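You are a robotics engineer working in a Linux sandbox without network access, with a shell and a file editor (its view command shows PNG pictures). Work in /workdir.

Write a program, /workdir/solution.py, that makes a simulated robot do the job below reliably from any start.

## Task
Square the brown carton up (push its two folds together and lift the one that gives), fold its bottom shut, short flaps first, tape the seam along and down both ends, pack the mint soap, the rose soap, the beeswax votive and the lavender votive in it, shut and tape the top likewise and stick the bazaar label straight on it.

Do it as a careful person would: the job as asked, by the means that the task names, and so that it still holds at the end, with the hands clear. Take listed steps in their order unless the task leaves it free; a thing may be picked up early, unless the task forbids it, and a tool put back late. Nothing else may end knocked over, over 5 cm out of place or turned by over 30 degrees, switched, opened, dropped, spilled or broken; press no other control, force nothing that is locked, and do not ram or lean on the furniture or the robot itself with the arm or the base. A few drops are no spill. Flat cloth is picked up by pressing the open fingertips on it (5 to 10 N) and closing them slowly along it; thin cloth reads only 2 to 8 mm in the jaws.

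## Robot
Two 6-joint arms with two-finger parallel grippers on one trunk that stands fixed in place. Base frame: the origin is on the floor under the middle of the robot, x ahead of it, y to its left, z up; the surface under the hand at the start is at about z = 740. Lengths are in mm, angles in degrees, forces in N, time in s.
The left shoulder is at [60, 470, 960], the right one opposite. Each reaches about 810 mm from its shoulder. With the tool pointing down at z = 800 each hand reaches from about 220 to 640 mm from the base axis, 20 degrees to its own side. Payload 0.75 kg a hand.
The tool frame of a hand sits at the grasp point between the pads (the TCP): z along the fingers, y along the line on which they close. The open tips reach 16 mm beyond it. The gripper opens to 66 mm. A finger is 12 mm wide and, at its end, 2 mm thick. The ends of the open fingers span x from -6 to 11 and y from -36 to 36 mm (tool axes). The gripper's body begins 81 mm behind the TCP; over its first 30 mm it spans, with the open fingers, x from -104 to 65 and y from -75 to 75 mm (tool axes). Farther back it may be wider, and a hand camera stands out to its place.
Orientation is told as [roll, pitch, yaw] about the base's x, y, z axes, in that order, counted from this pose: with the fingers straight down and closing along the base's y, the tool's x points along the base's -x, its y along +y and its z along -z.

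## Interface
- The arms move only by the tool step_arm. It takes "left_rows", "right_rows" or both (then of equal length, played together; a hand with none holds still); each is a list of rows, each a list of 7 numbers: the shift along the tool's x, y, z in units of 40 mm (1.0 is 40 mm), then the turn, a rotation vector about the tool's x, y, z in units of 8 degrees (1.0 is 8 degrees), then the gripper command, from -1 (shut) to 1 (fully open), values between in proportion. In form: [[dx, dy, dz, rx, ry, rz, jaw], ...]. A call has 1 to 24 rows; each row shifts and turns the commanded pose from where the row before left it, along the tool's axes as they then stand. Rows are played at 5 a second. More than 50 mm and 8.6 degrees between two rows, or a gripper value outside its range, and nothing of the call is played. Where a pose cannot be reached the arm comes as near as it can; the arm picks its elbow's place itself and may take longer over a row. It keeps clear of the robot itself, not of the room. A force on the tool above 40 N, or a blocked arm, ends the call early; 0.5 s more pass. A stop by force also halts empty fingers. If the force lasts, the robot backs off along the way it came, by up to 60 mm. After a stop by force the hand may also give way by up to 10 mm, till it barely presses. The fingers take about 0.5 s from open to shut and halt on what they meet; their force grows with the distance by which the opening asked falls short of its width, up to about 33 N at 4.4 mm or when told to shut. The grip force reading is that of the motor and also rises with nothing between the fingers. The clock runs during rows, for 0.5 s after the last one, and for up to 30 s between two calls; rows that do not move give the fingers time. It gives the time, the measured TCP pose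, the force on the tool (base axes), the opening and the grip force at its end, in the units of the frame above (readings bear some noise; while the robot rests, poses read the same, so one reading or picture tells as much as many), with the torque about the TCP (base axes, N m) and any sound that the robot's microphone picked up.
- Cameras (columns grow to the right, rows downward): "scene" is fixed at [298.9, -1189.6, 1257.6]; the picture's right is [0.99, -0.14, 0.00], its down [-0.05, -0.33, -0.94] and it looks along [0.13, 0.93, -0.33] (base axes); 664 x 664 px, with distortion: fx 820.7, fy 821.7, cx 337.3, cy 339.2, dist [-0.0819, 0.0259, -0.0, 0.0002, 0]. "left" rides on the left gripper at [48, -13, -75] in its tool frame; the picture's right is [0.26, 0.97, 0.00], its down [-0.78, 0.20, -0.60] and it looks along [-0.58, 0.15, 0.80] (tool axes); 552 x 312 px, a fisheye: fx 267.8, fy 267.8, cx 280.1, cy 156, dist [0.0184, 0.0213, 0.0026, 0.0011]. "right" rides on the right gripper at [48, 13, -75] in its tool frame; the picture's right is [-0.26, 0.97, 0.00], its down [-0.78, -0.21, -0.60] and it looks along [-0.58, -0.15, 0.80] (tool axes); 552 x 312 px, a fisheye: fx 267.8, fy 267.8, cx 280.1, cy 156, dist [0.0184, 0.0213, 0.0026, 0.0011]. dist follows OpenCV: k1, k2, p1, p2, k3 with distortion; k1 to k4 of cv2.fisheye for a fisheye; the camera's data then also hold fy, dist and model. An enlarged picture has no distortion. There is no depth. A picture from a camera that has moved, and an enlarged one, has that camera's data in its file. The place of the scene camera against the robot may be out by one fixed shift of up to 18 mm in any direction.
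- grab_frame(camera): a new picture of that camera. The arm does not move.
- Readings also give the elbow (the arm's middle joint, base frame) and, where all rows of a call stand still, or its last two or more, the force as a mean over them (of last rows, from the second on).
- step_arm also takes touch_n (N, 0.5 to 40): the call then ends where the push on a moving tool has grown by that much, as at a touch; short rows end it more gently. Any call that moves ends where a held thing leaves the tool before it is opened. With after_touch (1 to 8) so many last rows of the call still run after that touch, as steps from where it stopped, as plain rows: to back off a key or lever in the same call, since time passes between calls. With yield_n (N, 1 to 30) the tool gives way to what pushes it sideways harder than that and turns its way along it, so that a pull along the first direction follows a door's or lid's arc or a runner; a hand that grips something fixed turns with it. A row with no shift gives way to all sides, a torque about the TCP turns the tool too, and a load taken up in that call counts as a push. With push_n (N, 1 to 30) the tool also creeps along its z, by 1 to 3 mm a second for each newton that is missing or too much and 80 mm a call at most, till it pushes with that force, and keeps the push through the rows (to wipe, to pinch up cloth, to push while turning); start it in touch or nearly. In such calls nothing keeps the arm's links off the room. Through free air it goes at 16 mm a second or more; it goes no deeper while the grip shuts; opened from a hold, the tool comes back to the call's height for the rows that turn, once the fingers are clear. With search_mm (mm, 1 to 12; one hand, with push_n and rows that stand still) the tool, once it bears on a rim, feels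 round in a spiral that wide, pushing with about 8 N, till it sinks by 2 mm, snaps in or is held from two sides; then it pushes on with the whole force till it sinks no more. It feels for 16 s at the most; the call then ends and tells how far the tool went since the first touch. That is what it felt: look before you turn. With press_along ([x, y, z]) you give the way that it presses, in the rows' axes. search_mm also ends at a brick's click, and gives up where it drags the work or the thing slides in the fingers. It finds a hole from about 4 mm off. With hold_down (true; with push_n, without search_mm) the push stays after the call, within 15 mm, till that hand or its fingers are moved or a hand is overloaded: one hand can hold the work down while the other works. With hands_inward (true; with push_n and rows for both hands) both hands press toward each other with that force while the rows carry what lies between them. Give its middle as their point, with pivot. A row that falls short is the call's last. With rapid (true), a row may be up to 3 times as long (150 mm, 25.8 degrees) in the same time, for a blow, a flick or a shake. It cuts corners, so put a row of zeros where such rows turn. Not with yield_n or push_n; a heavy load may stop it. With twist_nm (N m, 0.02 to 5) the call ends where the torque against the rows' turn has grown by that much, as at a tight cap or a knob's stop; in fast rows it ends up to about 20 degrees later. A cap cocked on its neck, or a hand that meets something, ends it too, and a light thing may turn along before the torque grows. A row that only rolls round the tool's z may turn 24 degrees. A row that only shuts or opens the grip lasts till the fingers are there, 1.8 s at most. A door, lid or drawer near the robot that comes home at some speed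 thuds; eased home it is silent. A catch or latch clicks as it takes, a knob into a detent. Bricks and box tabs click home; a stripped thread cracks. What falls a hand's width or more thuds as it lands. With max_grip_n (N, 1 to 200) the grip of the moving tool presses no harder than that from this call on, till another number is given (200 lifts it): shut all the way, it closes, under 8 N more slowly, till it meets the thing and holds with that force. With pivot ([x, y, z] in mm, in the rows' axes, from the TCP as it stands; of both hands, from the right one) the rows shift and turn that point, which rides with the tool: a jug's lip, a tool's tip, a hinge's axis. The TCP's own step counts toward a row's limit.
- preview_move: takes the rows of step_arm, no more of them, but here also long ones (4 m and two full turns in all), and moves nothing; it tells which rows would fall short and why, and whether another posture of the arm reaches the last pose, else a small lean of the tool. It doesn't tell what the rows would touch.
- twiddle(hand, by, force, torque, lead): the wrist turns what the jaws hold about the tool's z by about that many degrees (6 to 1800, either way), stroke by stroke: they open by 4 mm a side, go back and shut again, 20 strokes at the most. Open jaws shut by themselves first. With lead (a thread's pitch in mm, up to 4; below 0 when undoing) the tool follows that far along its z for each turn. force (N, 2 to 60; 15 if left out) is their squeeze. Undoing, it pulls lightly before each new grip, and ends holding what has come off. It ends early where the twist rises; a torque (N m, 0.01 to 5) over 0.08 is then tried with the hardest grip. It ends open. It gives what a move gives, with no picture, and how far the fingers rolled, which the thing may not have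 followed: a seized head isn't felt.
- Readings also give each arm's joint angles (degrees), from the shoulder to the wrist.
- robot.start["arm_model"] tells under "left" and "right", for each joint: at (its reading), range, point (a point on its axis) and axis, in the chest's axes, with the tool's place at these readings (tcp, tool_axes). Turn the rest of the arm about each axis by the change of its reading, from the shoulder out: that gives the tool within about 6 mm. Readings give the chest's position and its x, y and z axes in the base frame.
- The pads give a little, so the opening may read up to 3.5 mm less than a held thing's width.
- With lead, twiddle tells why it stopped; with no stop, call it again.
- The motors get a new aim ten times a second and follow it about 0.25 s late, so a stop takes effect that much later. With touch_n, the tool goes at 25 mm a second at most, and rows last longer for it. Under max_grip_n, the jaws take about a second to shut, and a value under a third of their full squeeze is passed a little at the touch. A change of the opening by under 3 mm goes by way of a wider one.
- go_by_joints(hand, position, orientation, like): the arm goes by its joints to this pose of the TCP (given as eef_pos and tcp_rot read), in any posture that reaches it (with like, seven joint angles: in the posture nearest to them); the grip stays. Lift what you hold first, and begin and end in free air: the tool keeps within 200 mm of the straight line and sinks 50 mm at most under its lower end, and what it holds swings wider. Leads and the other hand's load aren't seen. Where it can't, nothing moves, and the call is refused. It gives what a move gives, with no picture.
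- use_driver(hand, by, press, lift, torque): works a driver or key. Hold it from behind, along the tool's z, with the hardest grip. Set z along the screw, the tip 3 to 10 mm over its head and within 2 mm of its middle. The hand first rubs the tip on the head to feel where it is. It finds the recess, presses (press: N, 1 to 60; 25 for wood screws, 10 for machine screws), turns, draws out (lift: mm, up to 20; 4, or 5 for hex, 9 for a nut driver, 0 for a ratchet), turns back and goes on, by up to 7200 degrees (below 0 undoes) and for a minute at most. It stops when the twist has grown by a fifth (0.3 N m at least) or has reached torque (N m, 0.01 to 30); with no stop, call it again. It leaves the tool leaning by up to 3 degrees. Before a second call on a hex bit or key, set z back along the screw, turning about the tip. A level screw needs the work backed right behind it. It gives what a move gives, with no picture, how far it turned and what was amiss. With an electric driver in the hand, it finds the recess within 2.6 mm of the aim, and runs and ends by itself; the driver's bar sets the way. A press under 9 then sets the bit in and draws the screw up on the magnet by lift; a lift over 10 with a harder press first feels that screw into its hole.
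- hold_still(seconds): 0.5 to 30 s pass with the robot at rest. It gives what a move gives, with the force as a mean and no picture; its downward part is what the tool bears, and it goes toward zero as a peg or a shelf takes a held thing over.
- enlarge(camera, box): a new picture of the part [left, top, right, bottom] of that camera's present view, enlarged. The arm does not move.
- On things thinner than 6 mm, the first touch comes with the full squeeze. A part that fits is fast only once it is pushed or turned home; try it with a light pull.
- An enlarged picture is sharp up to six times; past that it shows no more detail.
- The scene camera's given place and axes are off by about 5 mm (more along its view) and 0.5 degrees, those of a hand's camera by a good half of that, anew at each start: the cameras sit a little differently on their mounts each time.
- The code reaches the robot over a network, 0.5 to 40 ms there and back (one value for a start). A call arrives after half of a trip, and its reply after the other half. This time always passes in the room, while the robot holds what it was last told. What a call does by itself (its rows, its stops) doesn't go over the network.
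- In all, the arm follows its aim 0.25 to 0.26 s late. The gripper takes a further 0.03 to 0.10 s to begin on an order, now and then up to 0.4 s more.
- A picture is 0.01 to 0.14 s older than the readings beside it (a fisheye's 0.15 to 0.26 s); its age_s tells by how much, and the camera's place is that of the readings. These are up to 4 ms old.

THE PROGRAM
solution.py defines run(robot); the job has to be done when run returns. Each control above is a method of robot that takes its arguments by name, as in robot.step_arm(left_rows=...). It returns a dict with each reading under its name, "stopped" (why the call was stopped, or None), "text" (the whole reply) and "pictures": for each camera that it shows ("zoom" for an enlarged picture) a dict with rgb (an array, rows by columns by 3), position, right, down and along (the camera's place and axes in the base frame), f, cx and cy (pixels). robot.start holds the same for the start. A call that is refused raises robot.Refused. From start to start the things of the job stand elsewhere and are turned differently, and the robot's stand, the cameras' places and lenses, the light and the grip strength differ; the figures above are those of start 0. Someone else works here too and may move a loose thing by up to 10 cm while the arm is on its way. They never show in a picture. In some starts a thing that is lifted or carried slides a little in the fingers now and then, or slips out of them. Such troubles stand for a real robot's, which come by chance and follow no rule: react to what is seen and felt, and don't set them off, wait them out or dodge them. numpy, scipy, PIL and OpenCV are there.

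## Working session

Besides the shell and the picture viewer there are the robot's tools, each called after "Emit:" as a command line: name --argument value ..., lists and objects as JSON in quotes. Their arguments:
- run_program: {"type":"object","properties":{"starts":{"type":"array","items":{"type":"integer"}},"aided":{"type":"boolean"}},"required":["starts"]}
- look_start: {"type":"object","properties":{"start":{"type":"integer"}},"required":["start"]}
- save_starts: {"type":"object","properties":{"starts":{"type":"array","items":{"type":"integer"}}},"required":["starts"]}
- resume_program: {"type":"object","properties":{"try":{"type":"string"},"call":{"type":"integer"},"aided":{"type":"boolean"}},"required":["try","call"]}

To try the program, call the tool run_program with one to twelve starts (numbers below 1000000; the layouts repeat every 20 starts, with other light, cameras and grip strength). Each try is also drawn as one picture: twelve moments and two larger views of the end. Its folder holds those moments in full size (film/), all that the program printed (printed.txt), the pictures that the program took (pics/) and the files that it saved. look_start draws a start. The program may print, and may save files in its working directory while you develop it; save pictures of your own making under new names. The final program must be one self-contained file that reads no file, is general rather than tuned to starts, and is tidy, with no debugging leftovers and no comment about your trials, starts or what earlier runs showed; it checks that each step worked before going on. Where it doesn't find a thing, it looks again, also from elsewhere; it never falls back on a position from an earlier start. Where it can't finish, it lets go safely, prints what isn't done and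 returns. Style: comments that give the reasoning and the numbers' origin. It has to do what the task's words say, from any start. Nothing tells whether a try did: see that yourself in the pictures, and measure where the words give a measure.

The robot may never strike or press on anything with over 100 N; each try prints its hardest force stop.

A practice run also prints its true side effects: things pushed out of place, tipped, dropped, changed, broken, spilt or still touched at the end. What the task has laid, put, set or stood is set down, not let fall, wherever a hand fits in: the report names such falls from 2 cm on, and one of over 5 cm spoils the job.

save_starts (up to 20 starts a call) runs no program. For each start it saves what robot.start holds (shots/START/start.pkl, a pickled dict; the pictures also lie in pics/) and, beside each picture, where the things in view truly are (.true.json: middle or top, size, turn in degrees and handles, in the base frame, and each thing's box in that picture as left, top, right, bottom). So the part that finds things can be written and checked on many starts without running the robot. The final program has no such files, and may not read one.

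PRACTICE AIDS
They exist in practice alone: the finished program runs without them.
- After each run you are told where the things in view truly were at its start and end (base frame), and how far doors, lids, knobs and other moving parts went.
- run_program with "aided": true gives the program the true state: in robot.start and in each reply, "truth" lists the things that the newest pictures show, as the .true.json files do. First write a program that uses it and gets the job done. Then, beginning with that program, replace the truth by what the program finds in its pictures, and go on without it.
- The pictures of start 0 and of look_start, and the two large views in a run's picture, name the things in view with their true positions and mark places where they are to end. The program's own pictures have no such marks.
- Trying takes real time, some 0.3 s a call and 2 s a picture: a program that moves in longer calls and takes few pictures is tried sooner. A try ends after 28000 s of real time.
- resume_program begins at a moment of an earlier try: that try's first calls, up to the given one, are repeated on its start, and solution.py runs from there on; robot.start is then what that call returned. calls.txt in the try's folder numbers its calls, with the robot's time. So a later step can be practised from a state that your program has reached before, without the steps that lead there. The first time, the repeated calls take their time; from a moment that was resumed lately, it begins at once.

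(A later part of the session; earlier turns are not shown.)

```bash
cd /workdir; ls; ls fin src; wc -l fin/* src/* *.py
```

```text
__pycache__
an.py
dry.py
exp.py
fin
fl.py
fp.py
gunx.py
last.sh
lay.py
lb.py
lib.py
mk.sh
mont.py
pics
pk.py
runs
shots
solution.py
sq.py
src
start0
tp.py
ut.py
fin:
1kin.py
2room.py
3see.py
4arm.py

src:
box.py
cam.py
col.py
dev.py
dev0.py
fit.py
kin.py
mot.py
room.py
   160 fin/1kin.py
    98 fin/2room.py
   240 fin/3see.py
   273 fin/4arm.py
    68 src/box.py
    43 src/cam.py
    24 src/col.py
    64 src/dev.py
    75 src/dev0.py
   128 src/fit.py
   110 src/kin.py
   271 src/mot.py
    98 src/room.py
    17 an.py
    44 dry.py
    19 exp.py
   173 fl.py
    31 fp.py
    19 gunx.py
    27 lay.py
    29 lb.py
    35 lib.py
    12 mont.py
    88 pk.py
   673 solution.py
    77 sq.py
    47 tp.py
    23 ut.py
  2966 total
```

```bash
cd /workdir; cat fin/1kin.py fin/2room.py
```

```text
"""Makes up the brown carton, packs it, tapes it and labels it.

The hand cameras first measure the arms' own errors against the flat carton. From then on every step is
planned from a fresh look, done, and checked by sight, sound or feel before the next one begins.
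Lengths are in mm, angles in degrees, forces in N.
"""
import copy
import math
import re
from collections import namedtuple
from itertools import product

import cv2
import numpy as np
from scipy.spatial.transform import Rotation


class Trouble(Exception):
    """A step that cannot go on; the message tells what was seen or felt."""


# ---------------------------------------------------------------- geometry

X, Y, Z = np.eye(3)
NIL = np.zeros(3)
DOWN = np.diag([-1.0, 1.0, -1.0])      # the tool's axes at roll = pitch = yaw = 0
SIDE = {"left": 1.0, "right": -1.0}


def vec(*values):
    return np.array(values, float)


def norm(v):
    return np.linalg.norm(v, axis=-1)


def unit(v):
    return v / norm(v)


def sind(deg):
    return math.sin(math.radians(deg))


def cosd(deg):
    return math.cos(math.radians(deg))


def wrap(deg, period=360.0):
    return (deg + period / 2) % period - period / 2


def heading(deg):
    return vec(cosd(deg), sind(deg), 0)


def azimuth(v):
    return np.degrees(np.arctan2(v[..., 1], v[..., 0]))


def level(p, z):
    return vec(p[0], p[1], z)


def from_rotvec(v):
    return cv2.Rodrigues(np.radians(v))[0]


def rotvec(R):
    return np.degrees(Rotation.from_matrix(R).as_rotvec() if np.trace(R) < 0 else cv2.Rodrigues(R)[0].ravel())


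def turn(axis, deg):
    """The rotation about a unit axis; a stack of them for an array of angles."""
    if np.isscalar(deg):
        return from_rotvec(axis * deg)
    x, y, z = axis
    K, a = np.array([[0, -z, y], [z, 0, -x], [-y, x, 0]]), np.radians(deg)[..., None, None]
    return np.eye(3) + np.sin(a) * K + (1 - np.cos(a)) * (K @ K)


def aim(az, lean, roll=0.0):
    """Tool axes with the fingers leaning from straight down toward azimuth az, then rolled.

    Unrolled, the jaws close level, with the small camera below and the big bracket on top.
    """
    return turn(Z, az) @ turn(Y, -lean) @ DOWN @ turn(Z, roll)


def tcp(tip, R):
    """The tool's place when the middle of the fingertips is at tip."""
    return tip - R[:, 2] * 16


# ---------------------------------------------------------------- the arms' kinematics

# Link lengths and joint ranges as arm_model gives them.
UPPER, UPPER_BEND, FORE, HAND = math.hypot(60, 300), math.degrees(math.atan2(60, 300)), 300.0, 199.8
Q_LOW, Q_HIGH = vec(-175, -104, 2, -175, -105, -175), vec(175, 70, 178, 175, 126, 175)
FLANGE = turn(Y, -90) @ DOWN


def shoulder(hand):
    return vec(60, 470 * SIDE[hand], 960)


def chain(hand, q):
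    """The elbow, the wrist, the six joint axes and the tool's axes, for one posture or a stack of them."""
    s, (q1, q2, q3, q4, q5, q6) = -SIDE[hand], np.transpose(q)
    R1 = turn(Z, s * q1)
    elbow = shoulder(hand) + R1 @ turn(Y, q2) @ vec(60, 0, 300)
    R3 = R1 @ turn(Y, q2 + q3 - 90)
    R5 = R3 @ turn(X, s * q4) @ turn(Y, q5)
    axes = s * R1 @ Z, R1 @ Y, R1 @ Y, s * R3 @ X, R5 @ Y, s * R5 @ X
    return elbow, elbow + R3 @ X * FORE, axes, R5 @ turn(X, s * q6) @ FLANGE


def tool_pose(hand, q):
    _, wrist, _, R = chain(hand, q)
    return wrist + R @ Z * HAND, R


def postures(hand, p, R):
    """Joint angles (elbow up) for both ways of the wrist, for one pose or a stack; NaN out of reach."""
    s = -SIDE[hand]
    w = p - R @ Z * HAND - shoulder(hand)
    d = norm(w)
    d = np.where((60 < d) & (d < UPPER + FORE), d, np.nan)
    rise = np.degrees(np.arcsin(w @ Z / d))
    at_shoulder = np.degrees(np.arccos((UPPER ** 2 + d * d - FORE ** 2) / (2 * UPPER * d)))
    at_elbow = np.degrees(np.arccos((UPPER ** 2 + FORE ** 2 - d * d) / (2 * UPPER * FORE)))
    q1, q2, q3 = azimuth(w), 90 - rise - at_shoulder - UPPER_BEND, 180 - at_elbow + UPPER_BEND
    M = turn(Y, np.asarray(90 - q2 - q3)) @ turn(Z, -q1) @ R @ FLANGE.T
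    q5 = np.degrees(np.arccos(np.clip(M[..., 0, 0], -1, 1)))
    q4, q6 = np.degrees([np.arctan2(M[..., 1, 0], -M[..., 2, 0]), np.arctan2(M[..., 0, 1], M[..., 0, 2])])
    return np.array([np.transpose([s * q1, q2, q3, s * q4, q5, s * q6]),
                     np.transpose([s * q1, q2, q3, s * wrap(q4 + 180), -q5, s * wrap(q6 + 180)])])


def nearest_posture(hand, p, R, like):
    found = [q for q in postures(hand, p, R) if np.all(q > Q_LOW + 1) and np.all(q < Q_HIGH - 1)]
    return min(found, key=lambda q: np.abs(q - like).sum(), default=None)


def follow(hand, way):
    """(strain, postures) of the easier way of the wrist along straight legs; strain is inf if neither does."""
    places, axes = [way[0].p[None]], [way[0].R[None]]
    for a, b in zip(way, way[1:]):
        v = rotvec(a.R.T @ b.R)
        t = np.linspace(0, 1, math.ceil(max(norm(b.p - a.p) / 25, norm(v) / 8, 0.1)) + 1)[1:]
        places.append(a.p + (b.p - a.p) * t[:, None])
        axes.append(a.R @ turn(v / max(norm(v), 1e-9), norm(v) * t))
    best = (math.inf, None)
    for qs in postures(hand, np.concatenate(places), np.concatenate(axes)):
        if np.all((qs > Q_LOW + 6) & (qs < Q_HIGH - 6)) and np.all(np.abs(np.diff(qs, axis=0)) < 40):
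            # A stretched elbow and a straight wrist are where the arm follows worst.
            strain = max((45 - qs[:, 2].min()) / 15, (28 - np.abs(qs[:, 4]).min()) / 15, 0.2 * (qs[0, 4] < 0))
            best = min(best, (strain, qs), key=lambda found: found[0])
    return best


# ---------------------------------------------------------------- keeping clear of things

Box = namedtuple("Box", "p R half round", defaults=(False,))      # a round one is a cylinder about its z
TABLE_Z = 740.0


def block(centre, yaw, size, is_round=False):
    return Box(vec(*centre), turn(Z, yaw), vec(*size) / 2, is_round)


def moved(boxes, p, R):
    return [box._replace(p=p + R @ box.p, R=R @ box.R) for box in boxes]


def box_gaps(box, points):
    d = np.abs((points - box.p) @ box.R)
    if box.round:
        d = np.stack([norm(d[..., :2]), 0 * d[..., 0], d[..., 2]], -1)
    d = d - box.half
    return norm(np.maximum(d, 0)) + np.minimum(d.max(-1), 0)


def hand_balls(hand, jaw):
    """Balls (x, y, z, radius) in the tool's frame that cover the hand, as measured on enlarged pictures."""
    balls = [(48, -13 * SIDE[hand], -75, 18), (-55, 0, -128, 20), (-92, 9, -114, 21), (-92, -9, -114, 21),
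             (0, 0, -130, 35), (0, 0, -165, 33), (0, 0, -200, 38)]
    for s in (-1, 1):
        y = jaw / 2
        balls += [(2, s * (y + 1), 10, 6), (2, s * (y + 4), -6, 11), (0, s * (y + 5), -72, 16)]
        for x in (-1, 1):
            balls += [(7 * x, s * (y + 10), -28, 12), (16 * x, s * (y + 13), -52, 14),
                      (18 * x, s * 20, -96, 18), (12 * x, s * 58, -96, 18)]
    return np.array(balls, float)


def arm_balls(hand, qs, carried):
    """Centres and radii of the balls round a forearm, its hand and what that carries, for a stack of postures."""
    elbow, wrist, _, R = chain(hand, np.atleast_2d(qs))
    on_hand = (wrist + R @ Z * HAND)[:, None] + carried[:, :3] @ R.transpose(0, 2, 1)
    on_arm = elbow[:, None] + (wrist - elbow)[:, None] * np.arange(7)[:, None] / 7
    return np.concatenate([on_hand, on_arm], 1), np.concatenate([carried[:, 3], np.full(7, 36.0)])


class Room(dict):
    """The things to keep clear of, as lists of boxes by name."""

    def __init__(self):
        # The robot's own stand ends 172 ahead of its middle and is 833 high.
        super().__init__(table=[block((600, 0, TABLE_Z - 200), 0, (2000, 3000, 400))],
                         stand=[block((-128, 0, 633), 0, (600, 1400, 400))])

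    def gaps(self, hand, qs, carried, other=None, skip=()):
        """The least gap to each thing (and to the other arm's balls), for each posture."""
        points, radii = arm_balls(hand, qs, carried)
        found = {name: np.min([(box_gaps(box, points) - radii).min(1) for box in boxes], 0)
                 for name, boxes in self.items() if not name.startswith(tuple(skip))}
        if other is not None:
            found["other arm"] = (norm(points[:, :, None] - other[0]) - radii[:, None] - other[1]).min((1, 2))
        return found

    def route(self, hand, start, goal, carried, other, margin=28.0):
        """Postures to pass through from start to goal with that margin, which dwindles only near the ends."""
        weight = vec(1, 1, 0.8, 0.3, 0.45, 0.25)      # about how far each joint moves the hand
        ends = np.array([start, goal])
        at_ends = np.array(list(self.gaps(hand, ends, carried, other).values()))
        end_points = arm_balls(hand, ends, carried)[0]

        def free(qs):
            gaps = np.array(list(self.gaps(hand, qs, carried, other).values()))
            away = norm(arm_balls(hand, qs, carried)[0][:, None] - end_points).max(-1)
            return np.all(gaps >= np.minimum(margin, (at_ends[:, None] - 3 + 0.15 * away).min(-1)), axis=0)

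        def length(*qs):
            return sum(norm((b - a) * weight) for a, b in zip(qs, qs[1:]))

        def joined(a, b):
            return free(np.linspace(a, b, int(length(a, b) / 1.5) + 2)).all()

        if joined(start, goal):
            return [goal]
        rng = np.random.default_rng(0)
        for spread in (10, 20, 35):
            vias = start + (goal - start) * rng.uniform(-0.1, 1.1, (300, 1)).clip(0, 1)
            vias = np.clip(vias + rng.normal(0, spread, (300, 6)), Q_LOW + 8, Q_HIGH - 8)
            vias = vias[vias[:, 2] > 30]
            firsts, lasts = [], []
            for q in sorted(vias[free(vias)], key=lambda via: length(start, via, goal))[:80]:
                reached, leads_on = joined(start, q), joined(q, goal)
                if reached and leads_on:
                    return [q, goal]
                firsts += [q] * int(reached)
                lasts += [q] * int(leads_on)
            for a, b in sorted(product(firsts, lasts), key=lambda pair: length(start, *pair, goal))[:80]:
                if joined(a, b):
                    return [a, b, goal]
        return None
```

```bash
cd /workdir; cat fin/3see.py
```

```text
# ---------------------------------------------------------------- pictures

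# Hue, saturation and the play in hue of each colour, once the table's grey is made neutral.
COLOURS = {"card": (33, 0.43, 14), "green": (130, 0.26, 35), "pink": (342, 0.24, 22), "yellow": (47, 0.60, 9),
           "violet": (270, 0.30, 28), "red": (2, 0.62, 14), "tape": (30, 0.72, 9), "blue": (208, 0.45, 22)}


def ramp(x, low, high):
    return np.clip((x - low) / (high - low), 0, 1)


class View:
    """A hand camera's fisheye picture: turns points of the base frame into pixels, and pixels into colours."""

    def __init__(self, picture, hand, read_p, read_R, read_q):
        self.hand, self.read = hand, (read_p, read_R, read_q)
        u, _, vt = np.linalg.svd(np.column_stack([picture["right"], picture["down"], picture["along"]]))
        self.p, self.R = vec(*picture["position"]), u @ vt
        self.mount = read_R.T @ (self.p - read_p), read_R.T @ self.R
        self.f, self.c = vec(picture["f"], picture["fy"]), vec(picture["cx"], picture["cy"])
        self.k = picture["dist"]
        self.rgb = np.ascontiguousarray(picture["rgb"])
        # The nearly grey parts, mostly the table, tell the colour cast and the exposure.
        some = self.rgb[::4, ::4].reshape(-1, 3).astype(np.float32)
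        some = some[(some.max(1) > 90) & (some.max(1) < 245) & (some.min(1) > 0.85 * some.max(1))]
        grey = np.median(some, 0) if len(some) > 200 else np.float32([170, 170, 170])
        self.hsv = cv2.split(cv2.cvtColor(self.rgb / grey, cv2.COLOR_RGB2HSV))
        self.blind = np.zeros(self.rgb.shape[:2], bool)
        self.maps = {}

    def corrected(self, errors):
        """The same picture, from where the camera truly was if its arm has those errors."""
        view = copy.copy(self)
        p, R = errors.true_pose(self.hand, *self.read)
        view.p, view.R = p + R @ (self.mount[0] + errors.camera), R @ from_rotvec(errors.tilt) @ self.mount[1]
        return view

    def pixels(self, points):
        c = (points - self.p) @ self.R
        r = np.maximum(norm(c[..., :2]), 1e-9)
        a = np.minimum(np.arctan2(r, c[..., 2]), 1.5)
        a = a * np.polyval([*self.k[::-1], 1], a * a)
        return c[..., :2] * (a / r)[..., None] * self.f + self.c

    def hide(self, centres, radii):
        """Marks the robot's own black parts, which lie within those balls, as telling nothing."""
        cover = np.zeros(self.blind.shape, np.uint8)
        for pixel, distance, radius in zip(self.pixels(centres), norm(centres - self.p), radii + 9):
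            if distance > radius:
                cv2.circle(cover, pixel.astype(int), int(self.f[0] * math.asin(radius / distance)), 1, -1)
        _, s, v = self.hsv
        black = cover & ((v < 0.22) | (v < 0.62) & (s < 0.27))
        self.blind |= cv2.dilate(black, np.ones((3, 3))) > 0

    def colour(self, name):
        """How well each pixel matches a colour, from 0 to 1; NaN where the robot is in the way."""
        if name not in self.maps:
            h, s, v = self.hsv
            if name == "black":
                match = ramp(v, 0.85, 0.5) * ramp(s, 0.45, 0.3)
            elif name == "white":
                match = ramp(v, 0.6, 1.35) * ramp(s, 0.3, 0.15)
            elif name == "table":
                match = ramp(np.abs(v - 1), 0.45, 0.3) * ramp(s, 0.15, 0.09)
            else:
                hue, saturation, play = COLOURS[name]
                match = ramp(s / saturation, 0.25, 0.85) * np.exp(-(wrap(h - hue) / play) ** 4) * ramp(v, 0.12, 0.25)
            self.maps[name] = np.where(self.blind, np.nan, match).astype(np.float32)
        return self.maps[name]

    def sample(self, name, points):
        """That colour's match at a grid of points."""
        return sample(self.colour(name), self.pixels(points))


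def sample(image, pixels):
    pixels = pixels.astype(np.float32)
    return cv2.remap(image, pixels[..., 0], pixels[..., 1], cv2.INTER_LINEAR, borderValue=math.nan)


# ---------------------------------------------------------------- fitting outlines to pictures

SQUARE = np.array([(1, 1), (-1, 1), (-1, -1), (1, -1)], float)
CIRCLE = np.array([(cosd(a), sind(a)) for a in np.arange(0, 360, 22.5)]) * 1.01
Fit = namedtuple("Fit", "x share count doubt")


def faces(box):
    """A box's cross-section, and the normals and distances of its faces: the sides, then top and bottom."""
    corners = (CIRCLE if box.round else SQUARE) * box.half[:2]
    normals = np.cross(np.roll(corners, -1, 0) @ [X, Y] - corners @ [X, Y], Z)
    normals /= norm(normals)[:, None]
    return corners, np.vstack([normals, Z, -Z]), np.r_[(normals[:, :2] * corners).sum(1), box.half[2], box.half[2]]


def first_hit(boxes, eye, points):
    """Where the lines from the eye through the points first meet a box: 1 is at the point, inf is nowhere."""
    found = np.full(points.shape[:-1], np.inf)
    for box in boxes:
        _, normals, distances = faces(box)
        rate = (points - eye) @ box.R @ normals.T
        t = (distances - normals @ box.R.T @ (eye - box.p)) / np.where(np.abs(rate) < 1e-9, 1e-9, rate)
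        enter, leave = np.where(rate < 0, t, 0).max(-1), np.where(rate > 0, t, np.inf).min(-1)
        found = np.where(enter < leave, np.minimum(found, enter), found)
    return found


def placed(boxes, index, local):
    places, axes = np.array([box.p for box in boxes]), np.array([box.R for box in boxes])
    return places[index] + np.einsum("nij,nj->ni", axes[index], local)


def outline(view, boxes, screens=(), pitch=6.0):
    """Points about pitch pixels apart on the outline of the boxes, where no screen hides it.

    Gives each point's box, its place in that box's frame, and the outward direction in the picture.
    """
    index, local, along = [np.zeros(0, int)], [np.zeros((0, 3))], [np.zeros((0, 3))]
    for i, box in enumerate(boxes):
        corners, normals, distances = faces(box)
        facing = normals @ box.R.T @ (view.p - box.p) > distances
        sides, step = facing[:-2], pitch * norm(view.p - box.p) / view.f[0]
        top, bottom = (corners @ [X, Y] + Z * z for z in (box.half[2], -box.half[2]))
        # An edge is on the outline where just one of its two faces is turned to the camera.
        seen = np.r_[sides != facing[-2], sides != facing[-1], sides != np.roll(sides, 1)]
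        starts = np.vstack([top, bottom, bottom])[seen]
        runs = np.vstack([np.roll(top, -1, 0), np.roll(bottom, -1, 0), top])[seen] - starts
        counts = (norm(runs) / step + 0.75).astype(int)
        edge = np.repeat(np.arange(len(runs)), counts)
        t = (np.arange(len(edge)) - (np.cumsum(counts) - counts)[edge] + 0.5) / counts[edge]
        index.append(np.full(len(edge), i))
        local.append(starts[edge] + runs[edge] * t[:, None])
        along.append(runs[edge] @ box.R.T)
    index, local, along = map(np.concatenate, (index, local, along))
    points = placed(boxes, index, local)
    sight = points - view.p
    out = np.cross(along, sight)      # one pixel outward
    out *= (np.sign((out * (points - placed(boxes, index, 0 * local))).sum(1))
            * norm(sight) / view.f[0] / np.maximum(norm(out), 1e-9))[:, None]
    keep = np.isinf(first_hit(boxes, view.p, points + out * vec(0.4, 3)[:, None, None])).all(0)
    keep &= (first_hit(screens, view.p, points + out * vec(-3, 3)[:, None, None]) > 0.99).all(0)
    keep &= sight @ view.R[:, 2] > 0.3 * norm(sight)
    pixels = view.pixels(points)
    normal = (view.pixels(points + along / 100) - pixels)[:, ::-1] * (1, -1)
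    normal *= (np.sign(((view.pixels(points + out) - pixels) * normal).sum(1)) / np.maximum(norm(normal), 1e-9))[:, None]
    return index[keep], local[keep], normal[keep]


def edges(image, pixels, normals, reach):
    """How far out along each normal the image drops most steeply, and by how much (NaN where it is hidden)."""
    steps, n = np.arange(-reach - 3, reach + 4), 2 * reach + 1
    values = sample(image, pixels[:, None] + normals[:, None] * steps[:, None])
    drop = sum(w * (values[:, 3 - k:3 - k + n] - values[:, 3 + k:3 + k + n]) for k, w in ((1, 0.4), (2, 0.4), (3, 0.2)))
    hidden, drop = np.isnan(drop[:, reach]), np.nan_to_num(drop)
    best = np.argmax(drop * (1 - 0.5 * (steps[3:-3] / (reach + 1)) ** 2), 1).clip(1, n - 2)
    a, b, c = (drop[np.arange(len(drop)), best + k] for k in (-1, 0, 1))
    return best - reach + np.clip((c - a) / np.maximum(2 * (2 * b - a - c), 1e-6), -1, 1), np.where(hidden, np.nan, b)


def fit(model, guess, spread, reaches=(24, 24, 12, 12, 6, 6, 3, 3), start=None):
    """Moves the parameters till the model's outlines lie on the edges of their colours.

    model(parameters) lists (view, colour, boxes, screens); spread is how far each parameter may well lie from
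    the guess. Each pass seeks edges within its reach in pixels. Also gives the share of the visible outline
    that ends on an edge, the number of such points, and each parameter's standard error.
    """
    guess, spread = vec(*guess), vec(*spread)
    x = vec(*(guess if start is None else start))
    for reach in reaches:
        marks, visible = {}, 0
        for i, (view, colour, boxes, screens) in enumerate(model(x)):
            index, local, normal = outline(view, boxes, screens)
            if len(index):
                pixels = view.pixels(placed(boxes, index, local))
                offset, drop = edges(view.colour(colour), pixels, normal, reach)
                good = drop > 0.2
                visible += np.isfinite(drop).sum()
                if good.any():
                    marks[i] = [a[good] for a in (index, local, normal, (pixels * normal).sum(1) + offset, drop)]
        if not marks:
            return Fit(x, 0.0, 0, spread)

        def misses(parameters):
            parts = model(parameters)
            return np.concatenate([(parts[i][0].pixels(placed(parts[i][2], index, local)) * normal).sum(1) - goal
                                   for i, (index, local, normal, goal, _) in marks.items()])

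        miss, strength = misses(x), ramp(np.concatenate([mark[4] for mark in marks.values()]), 0, 0.6)
        slope = np.column_stack([(misses(x + nudge) - miss) * 50 for nudge in np.diag(spread / 50)])
        step = np.zeros(len(x))
        for scale in reach * vec(1, 0.6, 0.4, 0.3, 0.3):
            # Far misses count little; and as neighbours err together, each counts as good to half the reach.
            weight = strength / (1 + ((miss + slope @ step) / scale) ** 2) ** 2 / (reach / 2) ** 2
            firmness = slope.T @ (slope * weight[:, None]) + np.eye(len(x))
            step = -np.linalg.solve(firmness, slope.T @ (weight * miss) + (x - guess) / spread)
        x = x + step * spread
    count = int((np.abs(miss + slope @ step) < 1.5).sum())
    return Fit(x, min(1.0, count / max(visible, 1)), count, np.sqrt(np.diag(np.linalg.inv(firmness))) * spread)


CELL = 5.0      # the maps of the table, over all that the arms can reach, have cells this wide
CELLS = np.stack(np.meshgrid(np.arange(150, 850, CELL), np.arange(-800, 500, CELL), indexing="ij"), -1) @ [X, Y]


def chart(views, colour, z):
    """A map of where the views show a colour at height z, and of where they show anything."""
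    total, seen = np.zeros((2, *CELLS.shape[:2]), np.float32)
    for view in views:
        match = view.sample(colour, CELLS + Z * z)
        # Near, steep views count most.
        weight = np.isfinite(match) * ((view.p[2] - z) / norm(CELLS + Z * z - view.p) ** 2 * 300) ** 3
        total += weight * np.nan_to_num(match)
        seen += weight
    return total / (seen + 1e-3), seen / (seen + 1e-3)


def search(views, parts, yaws, near=None, within=150.0):
    """(score, x, y, yaw) where coloured parts, given about the origin, best match the table's maps.

    A part scores by how much more of its colour lies on it than in a 20 mm band round it.
    """
    span = CELL * np.arange(-50, 51)
    grid = np.stack(np.meshgrid(span, span, indexing="ij"), -1) @ [X, Y]
    heights = [np.mean([box.p[2] + box.half[2] for box in boxes]) for _, boxes in parts]
    maps = [chart(views, colour, z) for (colour, _), z in zip(parts, heights)]
    allowed = True if near is None else norm(CELLS - level(near, 0)) < within
    best = (-math.inf, 0.0, 0.0, 0.0)
    for yaw in yaws:
        score = 0.0
        for (_, boxes), (match, seen) in zip(parts, maps):
            gaps = np.min([box_gaps(box, grid + Z * box.p[2]) for box in moved(boxes, NIL, turn(Z, yaw))], 0)
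            for sign, stencil in ((1, gaps < 1), (-1, (gaps > 5) & (gaps < 25))):
                sums = [cv2.filter2D(a, -1, np.float32(stencil / stencil.sum()), borderType=cv2.BORDER_CONSTANT)
                        for a in (match, seen)]
                score = score + (sign * sums[0] - 0.3 * (1 - sums[1])) / len(parts)
        cell = np.unravel_index(np.argmax(np.where(allowed, score, -9)), score.shape)
        best = max(best, (float(score[cell]), *CELLS[cell][:2], float(yaw)))
    return best
```

```bash
cd /workdir; cat fin/4arm.py
```

```text
# ---------------------------------------------------------------- driving the arms

# The joints' friction and give, from readings in free air and against the table.
DEAD_BAND = vec(0.14, 0.62, 0.4, 0.2, 0.22, 0.2)      # how far a joint trails its command
SAG = vec(0, -0.8, -0.42, 0, 0, 0)                    # what the arm's own weight adds to that
STIFF = vec(72, 330, 280, 40, 80, 20)                 # N m a radian
ROW_MM, ROW_DEG = 36.0, 6.2      # a row's limits (50 mm, 8.6 degrees), less room for the lead on friction
OPEN, SHUT = 66.0, 0.0

# A wanted pose with the jaws' opening and the force to push with; what is left out stays as it was.
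Row = namedtuple("Row", "p R jaw push q", defaults=(None,) * 5)
STAY = Row()
Plan = namedtuple("Plan", "hand way qs gap worth")


def tip_row(tip, R, jaw=None, push=None):
    return Row(tcp(tip, R), R, jaw, push)


class Errors(namedtuple("Errors", "joints shift camera tilt")):
    """How an arm truly differs from its readings: its joints' zeros, its shoulder's place and its camera's mount."""

    @classmethod
    def of(cls, x):
        return cls(*np.split(x, [6, 9, 12]))

    def true_pose(self, hand, p, R, q):
        (p0, R0), (p1, R1) = tool_pose(hand, q), tool_pose(hand, q + self.joints)
        return p + p1 - p0 + self.shift, R1 @ R0.T @ R


class Arm:
    """One arm: where it truly is (at, axes), what is wanted (p, R, q), and the command sent to get that."""

    def __init__(self, hand, reply):
        self.hand, self.errors = hand, Errors.of(np.zeros(15))
        self.bias, self.push, self.load = SAG.copy(), NIL, np.zeros((0, 4))
        self.jaw = min(OPEN, reply[hand + "_opening"])
        self.read(reply)
        self.restart(*self.neutral())

    def read(self, reply):
        h = self.hand
        self.reading = (vec(*reply[h + "_eef_pos"]),
                        Rotation.from_euler("xyz", reply[h + "_tcp_rot"], degrees=True).as_matrix() @ DOWN,
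                        np.delete(vec(*reply[h + "_joint angles"]), 2))
        self.opening = reply[h + "_opening"]
        self.correct(self.errors)

    def correct(self, errors):
        self.errors = errors
        self.at, self.axes = errors.true_pose(self.hand, *self.reading)
        self.joints = self.reading[2] + errors.joints

    @property
    def tip(self):
        return self.at + self.axes[:, 2] * 16

    def pose(self, q):
        p, R = tool_pose(self.hand, q)
        return p + self.errors.shift, R

    def posture(self, p, R, like):
        return nearest_posture(self.hand, p - self.errors.shift, R, like)

    def command(self, q, lead=0.0):
        return tool_pose(self.hand, q - self.errors.joints + self.bias + lead)

    def neutral(self):
        """The command that would hold the tool where it stands."""
        q = self.posture(self.at, self.axes, self.joints)
        return self.command(self.joints if q is None else q)

    def restart(self, p, R):
        """The command is known to be this pose; what is wanted is where the tool stands."""
        self.sent, self.push = (p, R), NIL
        self.p, self.R, self.q = self.at, self.axes, self.joints
        q = nearest_posture(self.hand, p, R, self.reading[2])
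        self.lead = np.zeros(6) if q is None else np.clip((q - self.reading[2] - self.bias) / DEAD_BAND, -1, 1)

    def resync(self):
        """After a move through free air: the command must be the one that leaves the tool here."""
        q = self.posture(self.at, self.axes, self.joints)
        self.p, self.R, self.q = self.at, self.axes, self.joints if q is None else q
        self.sent = self.command(self.q, self.lead * DEAD_BAND)

    def balls(self, jaw=None):
        return np.vstack([hand_balls(self.hand, max(self.jaw, self.opening) if jaw is None else jaw), self.load])

    def filled(self, way):
        """The way from the wanted pose on, with nothing left out."""
        rows = [Row(self.p, self.R, self.jaw, self.push)]
        for row in way:
            rows.append(Row(*(old if new is None else new for old, new in zip(rows[-1], row))))
        return rows

    def glide(self, start, goal, jaw, speed):
        """Rows that turn all joints evenly to a posture, which also passes the wrist's dead point."""
        marks = np.linspace(0, 1, 41)
        places, axes = self.pose(start + (goal - start) * marks[:, None])
        spins = np.array([norm(rotvec(a.T @ b)) for a, b in zip(axes, axes[1:])])
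        cost = np.maximum(norm(np.diff(places, axis=0)) / min(ROW_MM, speed / 5), spins / ROW_DEG)
        total = np.r_[0, np.cumsum(np.maximum(cost, np.abs(goal - start).max() / 40 / 12) + 1e-6)]
        ts = np.interp(np.linspace(0, total[-1], math.ceil(total[-1]) + 1)[1:], total, marks)
        return [Row(*self.pose(q), jaw, NIL, q) for q in start + (goal - start) * ts[:, None]]

    def steps(self, rows):
        """Each wanted row with its posture, its lead on the friction and its command."""
        last, lead, steps = self.q, self.lead, []
        for row in rows:
            q = self.posture(row.p, row.R, last) if row.q is None else row.q
            if q is None or np.abs(q - last).max() > 45:
                raise Trouble(f"the {self.hand} arm cannot reach {np.round(row.p)} that way")
            lead = np.clip(lead + (q - last) / 0.12, -1, 1)
            # To push, each joint is told to go on by as much as it gives under that force.
            elbow, wrist, axes, _ = chain(self.hand, q)
            levers = row.p - np.array([shoulder(self.hand)] * 2 + [elbow] + [wrist] * 3)
            give = np.degrees(np.cross(axes, levers) @ row.push / 1000 / STIFF)
            steps.append((row._replace(q=q), lead, self.command(q, lead * DEAD_BAND + give)))
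            last = q
        return steps

    def encode(self, steps):
        """The steps as step_arm takes them, and the commands that they come to within its limits."""
        (p0, R0), rows, commands = self.sent, [], []
        for row, _, (p, R) in steps:
            shift, spin = R0.T @ (p - p0), rotvec(R0.T @ R)
            shift, spin = shift * 49.5 / max(norm(shift), 49.5), spin * 8.5 / max(norm(spin), 8.5)
            p0, R0 = p0 + R0 @ shift, R0 @ from_rotvec(spin)
            rows.append([float(a) for a in (*shift / 40, *spin / 8, np.clip(row.jaw / 33 - 1, -1, 1))])
            commands.append((p0, R0))
        return rows, commands

    def played(self, steps, commands, stop):
        if not stop:
            (self.p, self.R, self.jaw, self.push, self.q), self.lead, _ = steps[-1]
            self.sent = commands[-1]
            return
        named = re.search(r"row (\d+)", stop)
        k = min(int(named.group(1)), len(steps)) - 1 if named else len(steps) - 1
        self.jaw = steps[k][0].jaw
        if "measured one" in stop:
            self.restart(*self.neutral())
            return
        (p0, R0), (p1, R1) = ([self.sent] + commands)[k:k + 2]
        d = p1 - p0
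        t = (self.neutral()[0] - p0) @ d / (d @ d) if d @ d > 0.01 else 1.0
        self.restart(p0 + d * t, R0 @ from_rotvec(rotvec(R0.T @ R1) * np.clip(t, 0, 1)))


class Body:
    """The robot's calls, with both arms' true poses kept in the base frame."""

    def __init__(self, robot):
        self.robot, self.room, self.heard = robot, Room(), ""
        self.arms = {hand: Arm(hand, robot.start) for hand in SIDE}
        self.left, self.right = self.arms.values()

    def call(self, name, **arguments):
        try:
            reply = getattr(self.robot, name)(**arguments)
        except self.robot.Refused as refusal:
            raise Trouble(f"a call was refused: {refusal}") from refusal
        if "left_eef_pos" in reply:
            for arm in self.arms.values():
                arm.read(reply)
        self.heard += " ".join(line for line in reply["text"].splitlines() if "heard" in line)
        return reply

    def play(self, rows, may_stop=False, **options):
        """Plays wanted rows for one hand or both. A stop is Trouble, or else its reason is returned."""
        steps = {hand: self.arms[hand].steps(some) for hand, some in rows.items()}
        for i in range(0, max(map(len, rows.values())), 24):
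            coded = {hand: self.arms[hand].encode(some[i:i + 24]) for hand, some in steps.items()}
            stop = self.call("step_arm", **{hand + "_rows": coded[hand][0] for hand in rows}, **options)["stopped"]
            for hand in rows:
                self.arms[hand].played(steps[hand][i:i + 24], coded[hand][1], stop)
            if stop and may_stop:
                return stop
            if stop:
                raise Trouble(f"the {' and '.join(rows)} hand was stopped: {stop}")
        return None

    def together(self, ways, speed=60.0, **options):
        """Moves the hands along straight legs, leg by leg in step."""
        rows = {hand: [] for hand in ways}
        ways = [self.arms[hand].filled(way) for hand, way in ways.items()]
        for legs in zip(*(zip(way, way[1:]) for way in ways)):
            spins = [rotvec(a.R.T @ b.R) for a, b in legs]
            n = math.ceil(max(*(norm(b.p - a.p) / min(ROW_MM, speed / 5) for a, b in legs),
                              *(norm(spin) / ROW_DEG for spin in spins), 1) - 1e-6)
            for some, (a, b), spin in zip(rows.values(), legs, spins):
                some += [Row(a.p + (b.p - a.p) * t, a.R @ from_rotvec(spin * t), b.jaw, a.push + (b.push - a.push) * t)
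                         for t in np.arange(1, n + 1) / n]
        return self.play(rows, **options)

    def move(self, hand, *way, **options):
        return self.together({hand: way}, **options)

    def other(self, hand):
        """The balls round the other arm."""
        arm = self.left if hand == "right" else self.right
        points, radii = arm_balls(arm.hand, arm.q, arm.balls())
        return points[0], radii

    def choose(self, hand, options, jaw=SHUT, skip=(), enough=20.0, other=None):
        """Of several (way, merit), the one that the arm follows best and with most room; None if it reaches none."""
        best, balls = None, self.arms[hand].balls(jaw)
        for way, merit in sorted(options, key=lambda option: -option[1]):
            if best and merit + enough <= best.worth:
                break
            way = self.arms[hand].filled(way)[1:] if any(row.p is None or row.R is None for row in way) else way
            strain, qs = follow(hand, way)
            if qs is not None and not (best and merit + enough - 20 * strain <= best.worth):
                gap = min(gaps.min() for gaps in self.room.gaps(hand, qs, balls, other, skip).values())
                # A millimetre of overlap weighs three times as much as one of spare room.
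                worth = merit + min(gap, enough) + 2 * min(gap, 0) - 20 * strain
                if not best or worth > best.worth:
                    best = Plan(hand, way, qs, gap, worth)
        return best

    def go(self, hand, row, like=None, speed=180.0):
        """Goes to a pose through free air, round what stands in the room."""
        arm = self.arms[hand]
        jaw = arm.jaw if row.jaw is None else row.jaw
        goal = arm.posture(row.p, row.R, arm.q if like is None else like)
        for _ in range(3):
            balls = arm.balls(max(jaw, arm.opening))
            vias = goal is not None and self.room.route(hand, arm.q, goal, balls, self.other(hand))
            if not vias:
                raise Trouble(f"the {hand} arm finds no way to {np.round(row.p)}")
            rows = [each for a, b in zip([arm.q] + vias, vias) for each in arm.glide(a, b, jaw, speed)]
            self.play({hand: rows + rows[-1:]})
            if norm(arm.at - row.p) < 3 and np.abs(arm.joints - goal).max() < 3:
                return
            arm.resync()
        if norm(arm.at - row.p) > 10:
            raise Trouble(f"the {hand} arm stays short of {np.round(row.p)}")

    def begin(self, plan, what):
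        """Goes to the start of a planned way and returns that way."""
        if plan is None:
            raise Trouble(f"no way is found to {what}")
        self.go(plan.hand, plan.way[0], plan.qs[0])
        return plan.way

    def feel(self, hand, direction, reach, step=3.0, lag=3.0):
        """Steps along a direction and tells whether the hand was held up; it is left pressing by about lag mm.

        Friction makes the force reading jump by 10 N in free air, so a touch is told by the tool
        falling behind its command instead.
        """
        arm, free = self.arms[hand], []
        for _ in range(math.ceil(reach / step)):
            before = arm.at
            if self.move(hand, Row(arm.p + direction * step), may_stop=True):
                return True
            behind = (arm.p - arm.at) @ direction
            if (arm.at - before) @ direction > 0.45 * step:
                free.append(behind)
            elif behind > lag + np.median(free[-3:] or [7.0]):
                return True
        return False

    def look(self, hand):
        arm = self.arms[hand]
        view = View(self.call("grab_frame", camera=hand)["pictures"][hand], hand, *arm.reading).corrected(arm.errors)
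        for each in self.arms.values():
            points, radii = arm_balls(each.hand, each.joints, hand_balls(each.hand, each.opening))
            view.hide(points[0], radii)
        return view
```

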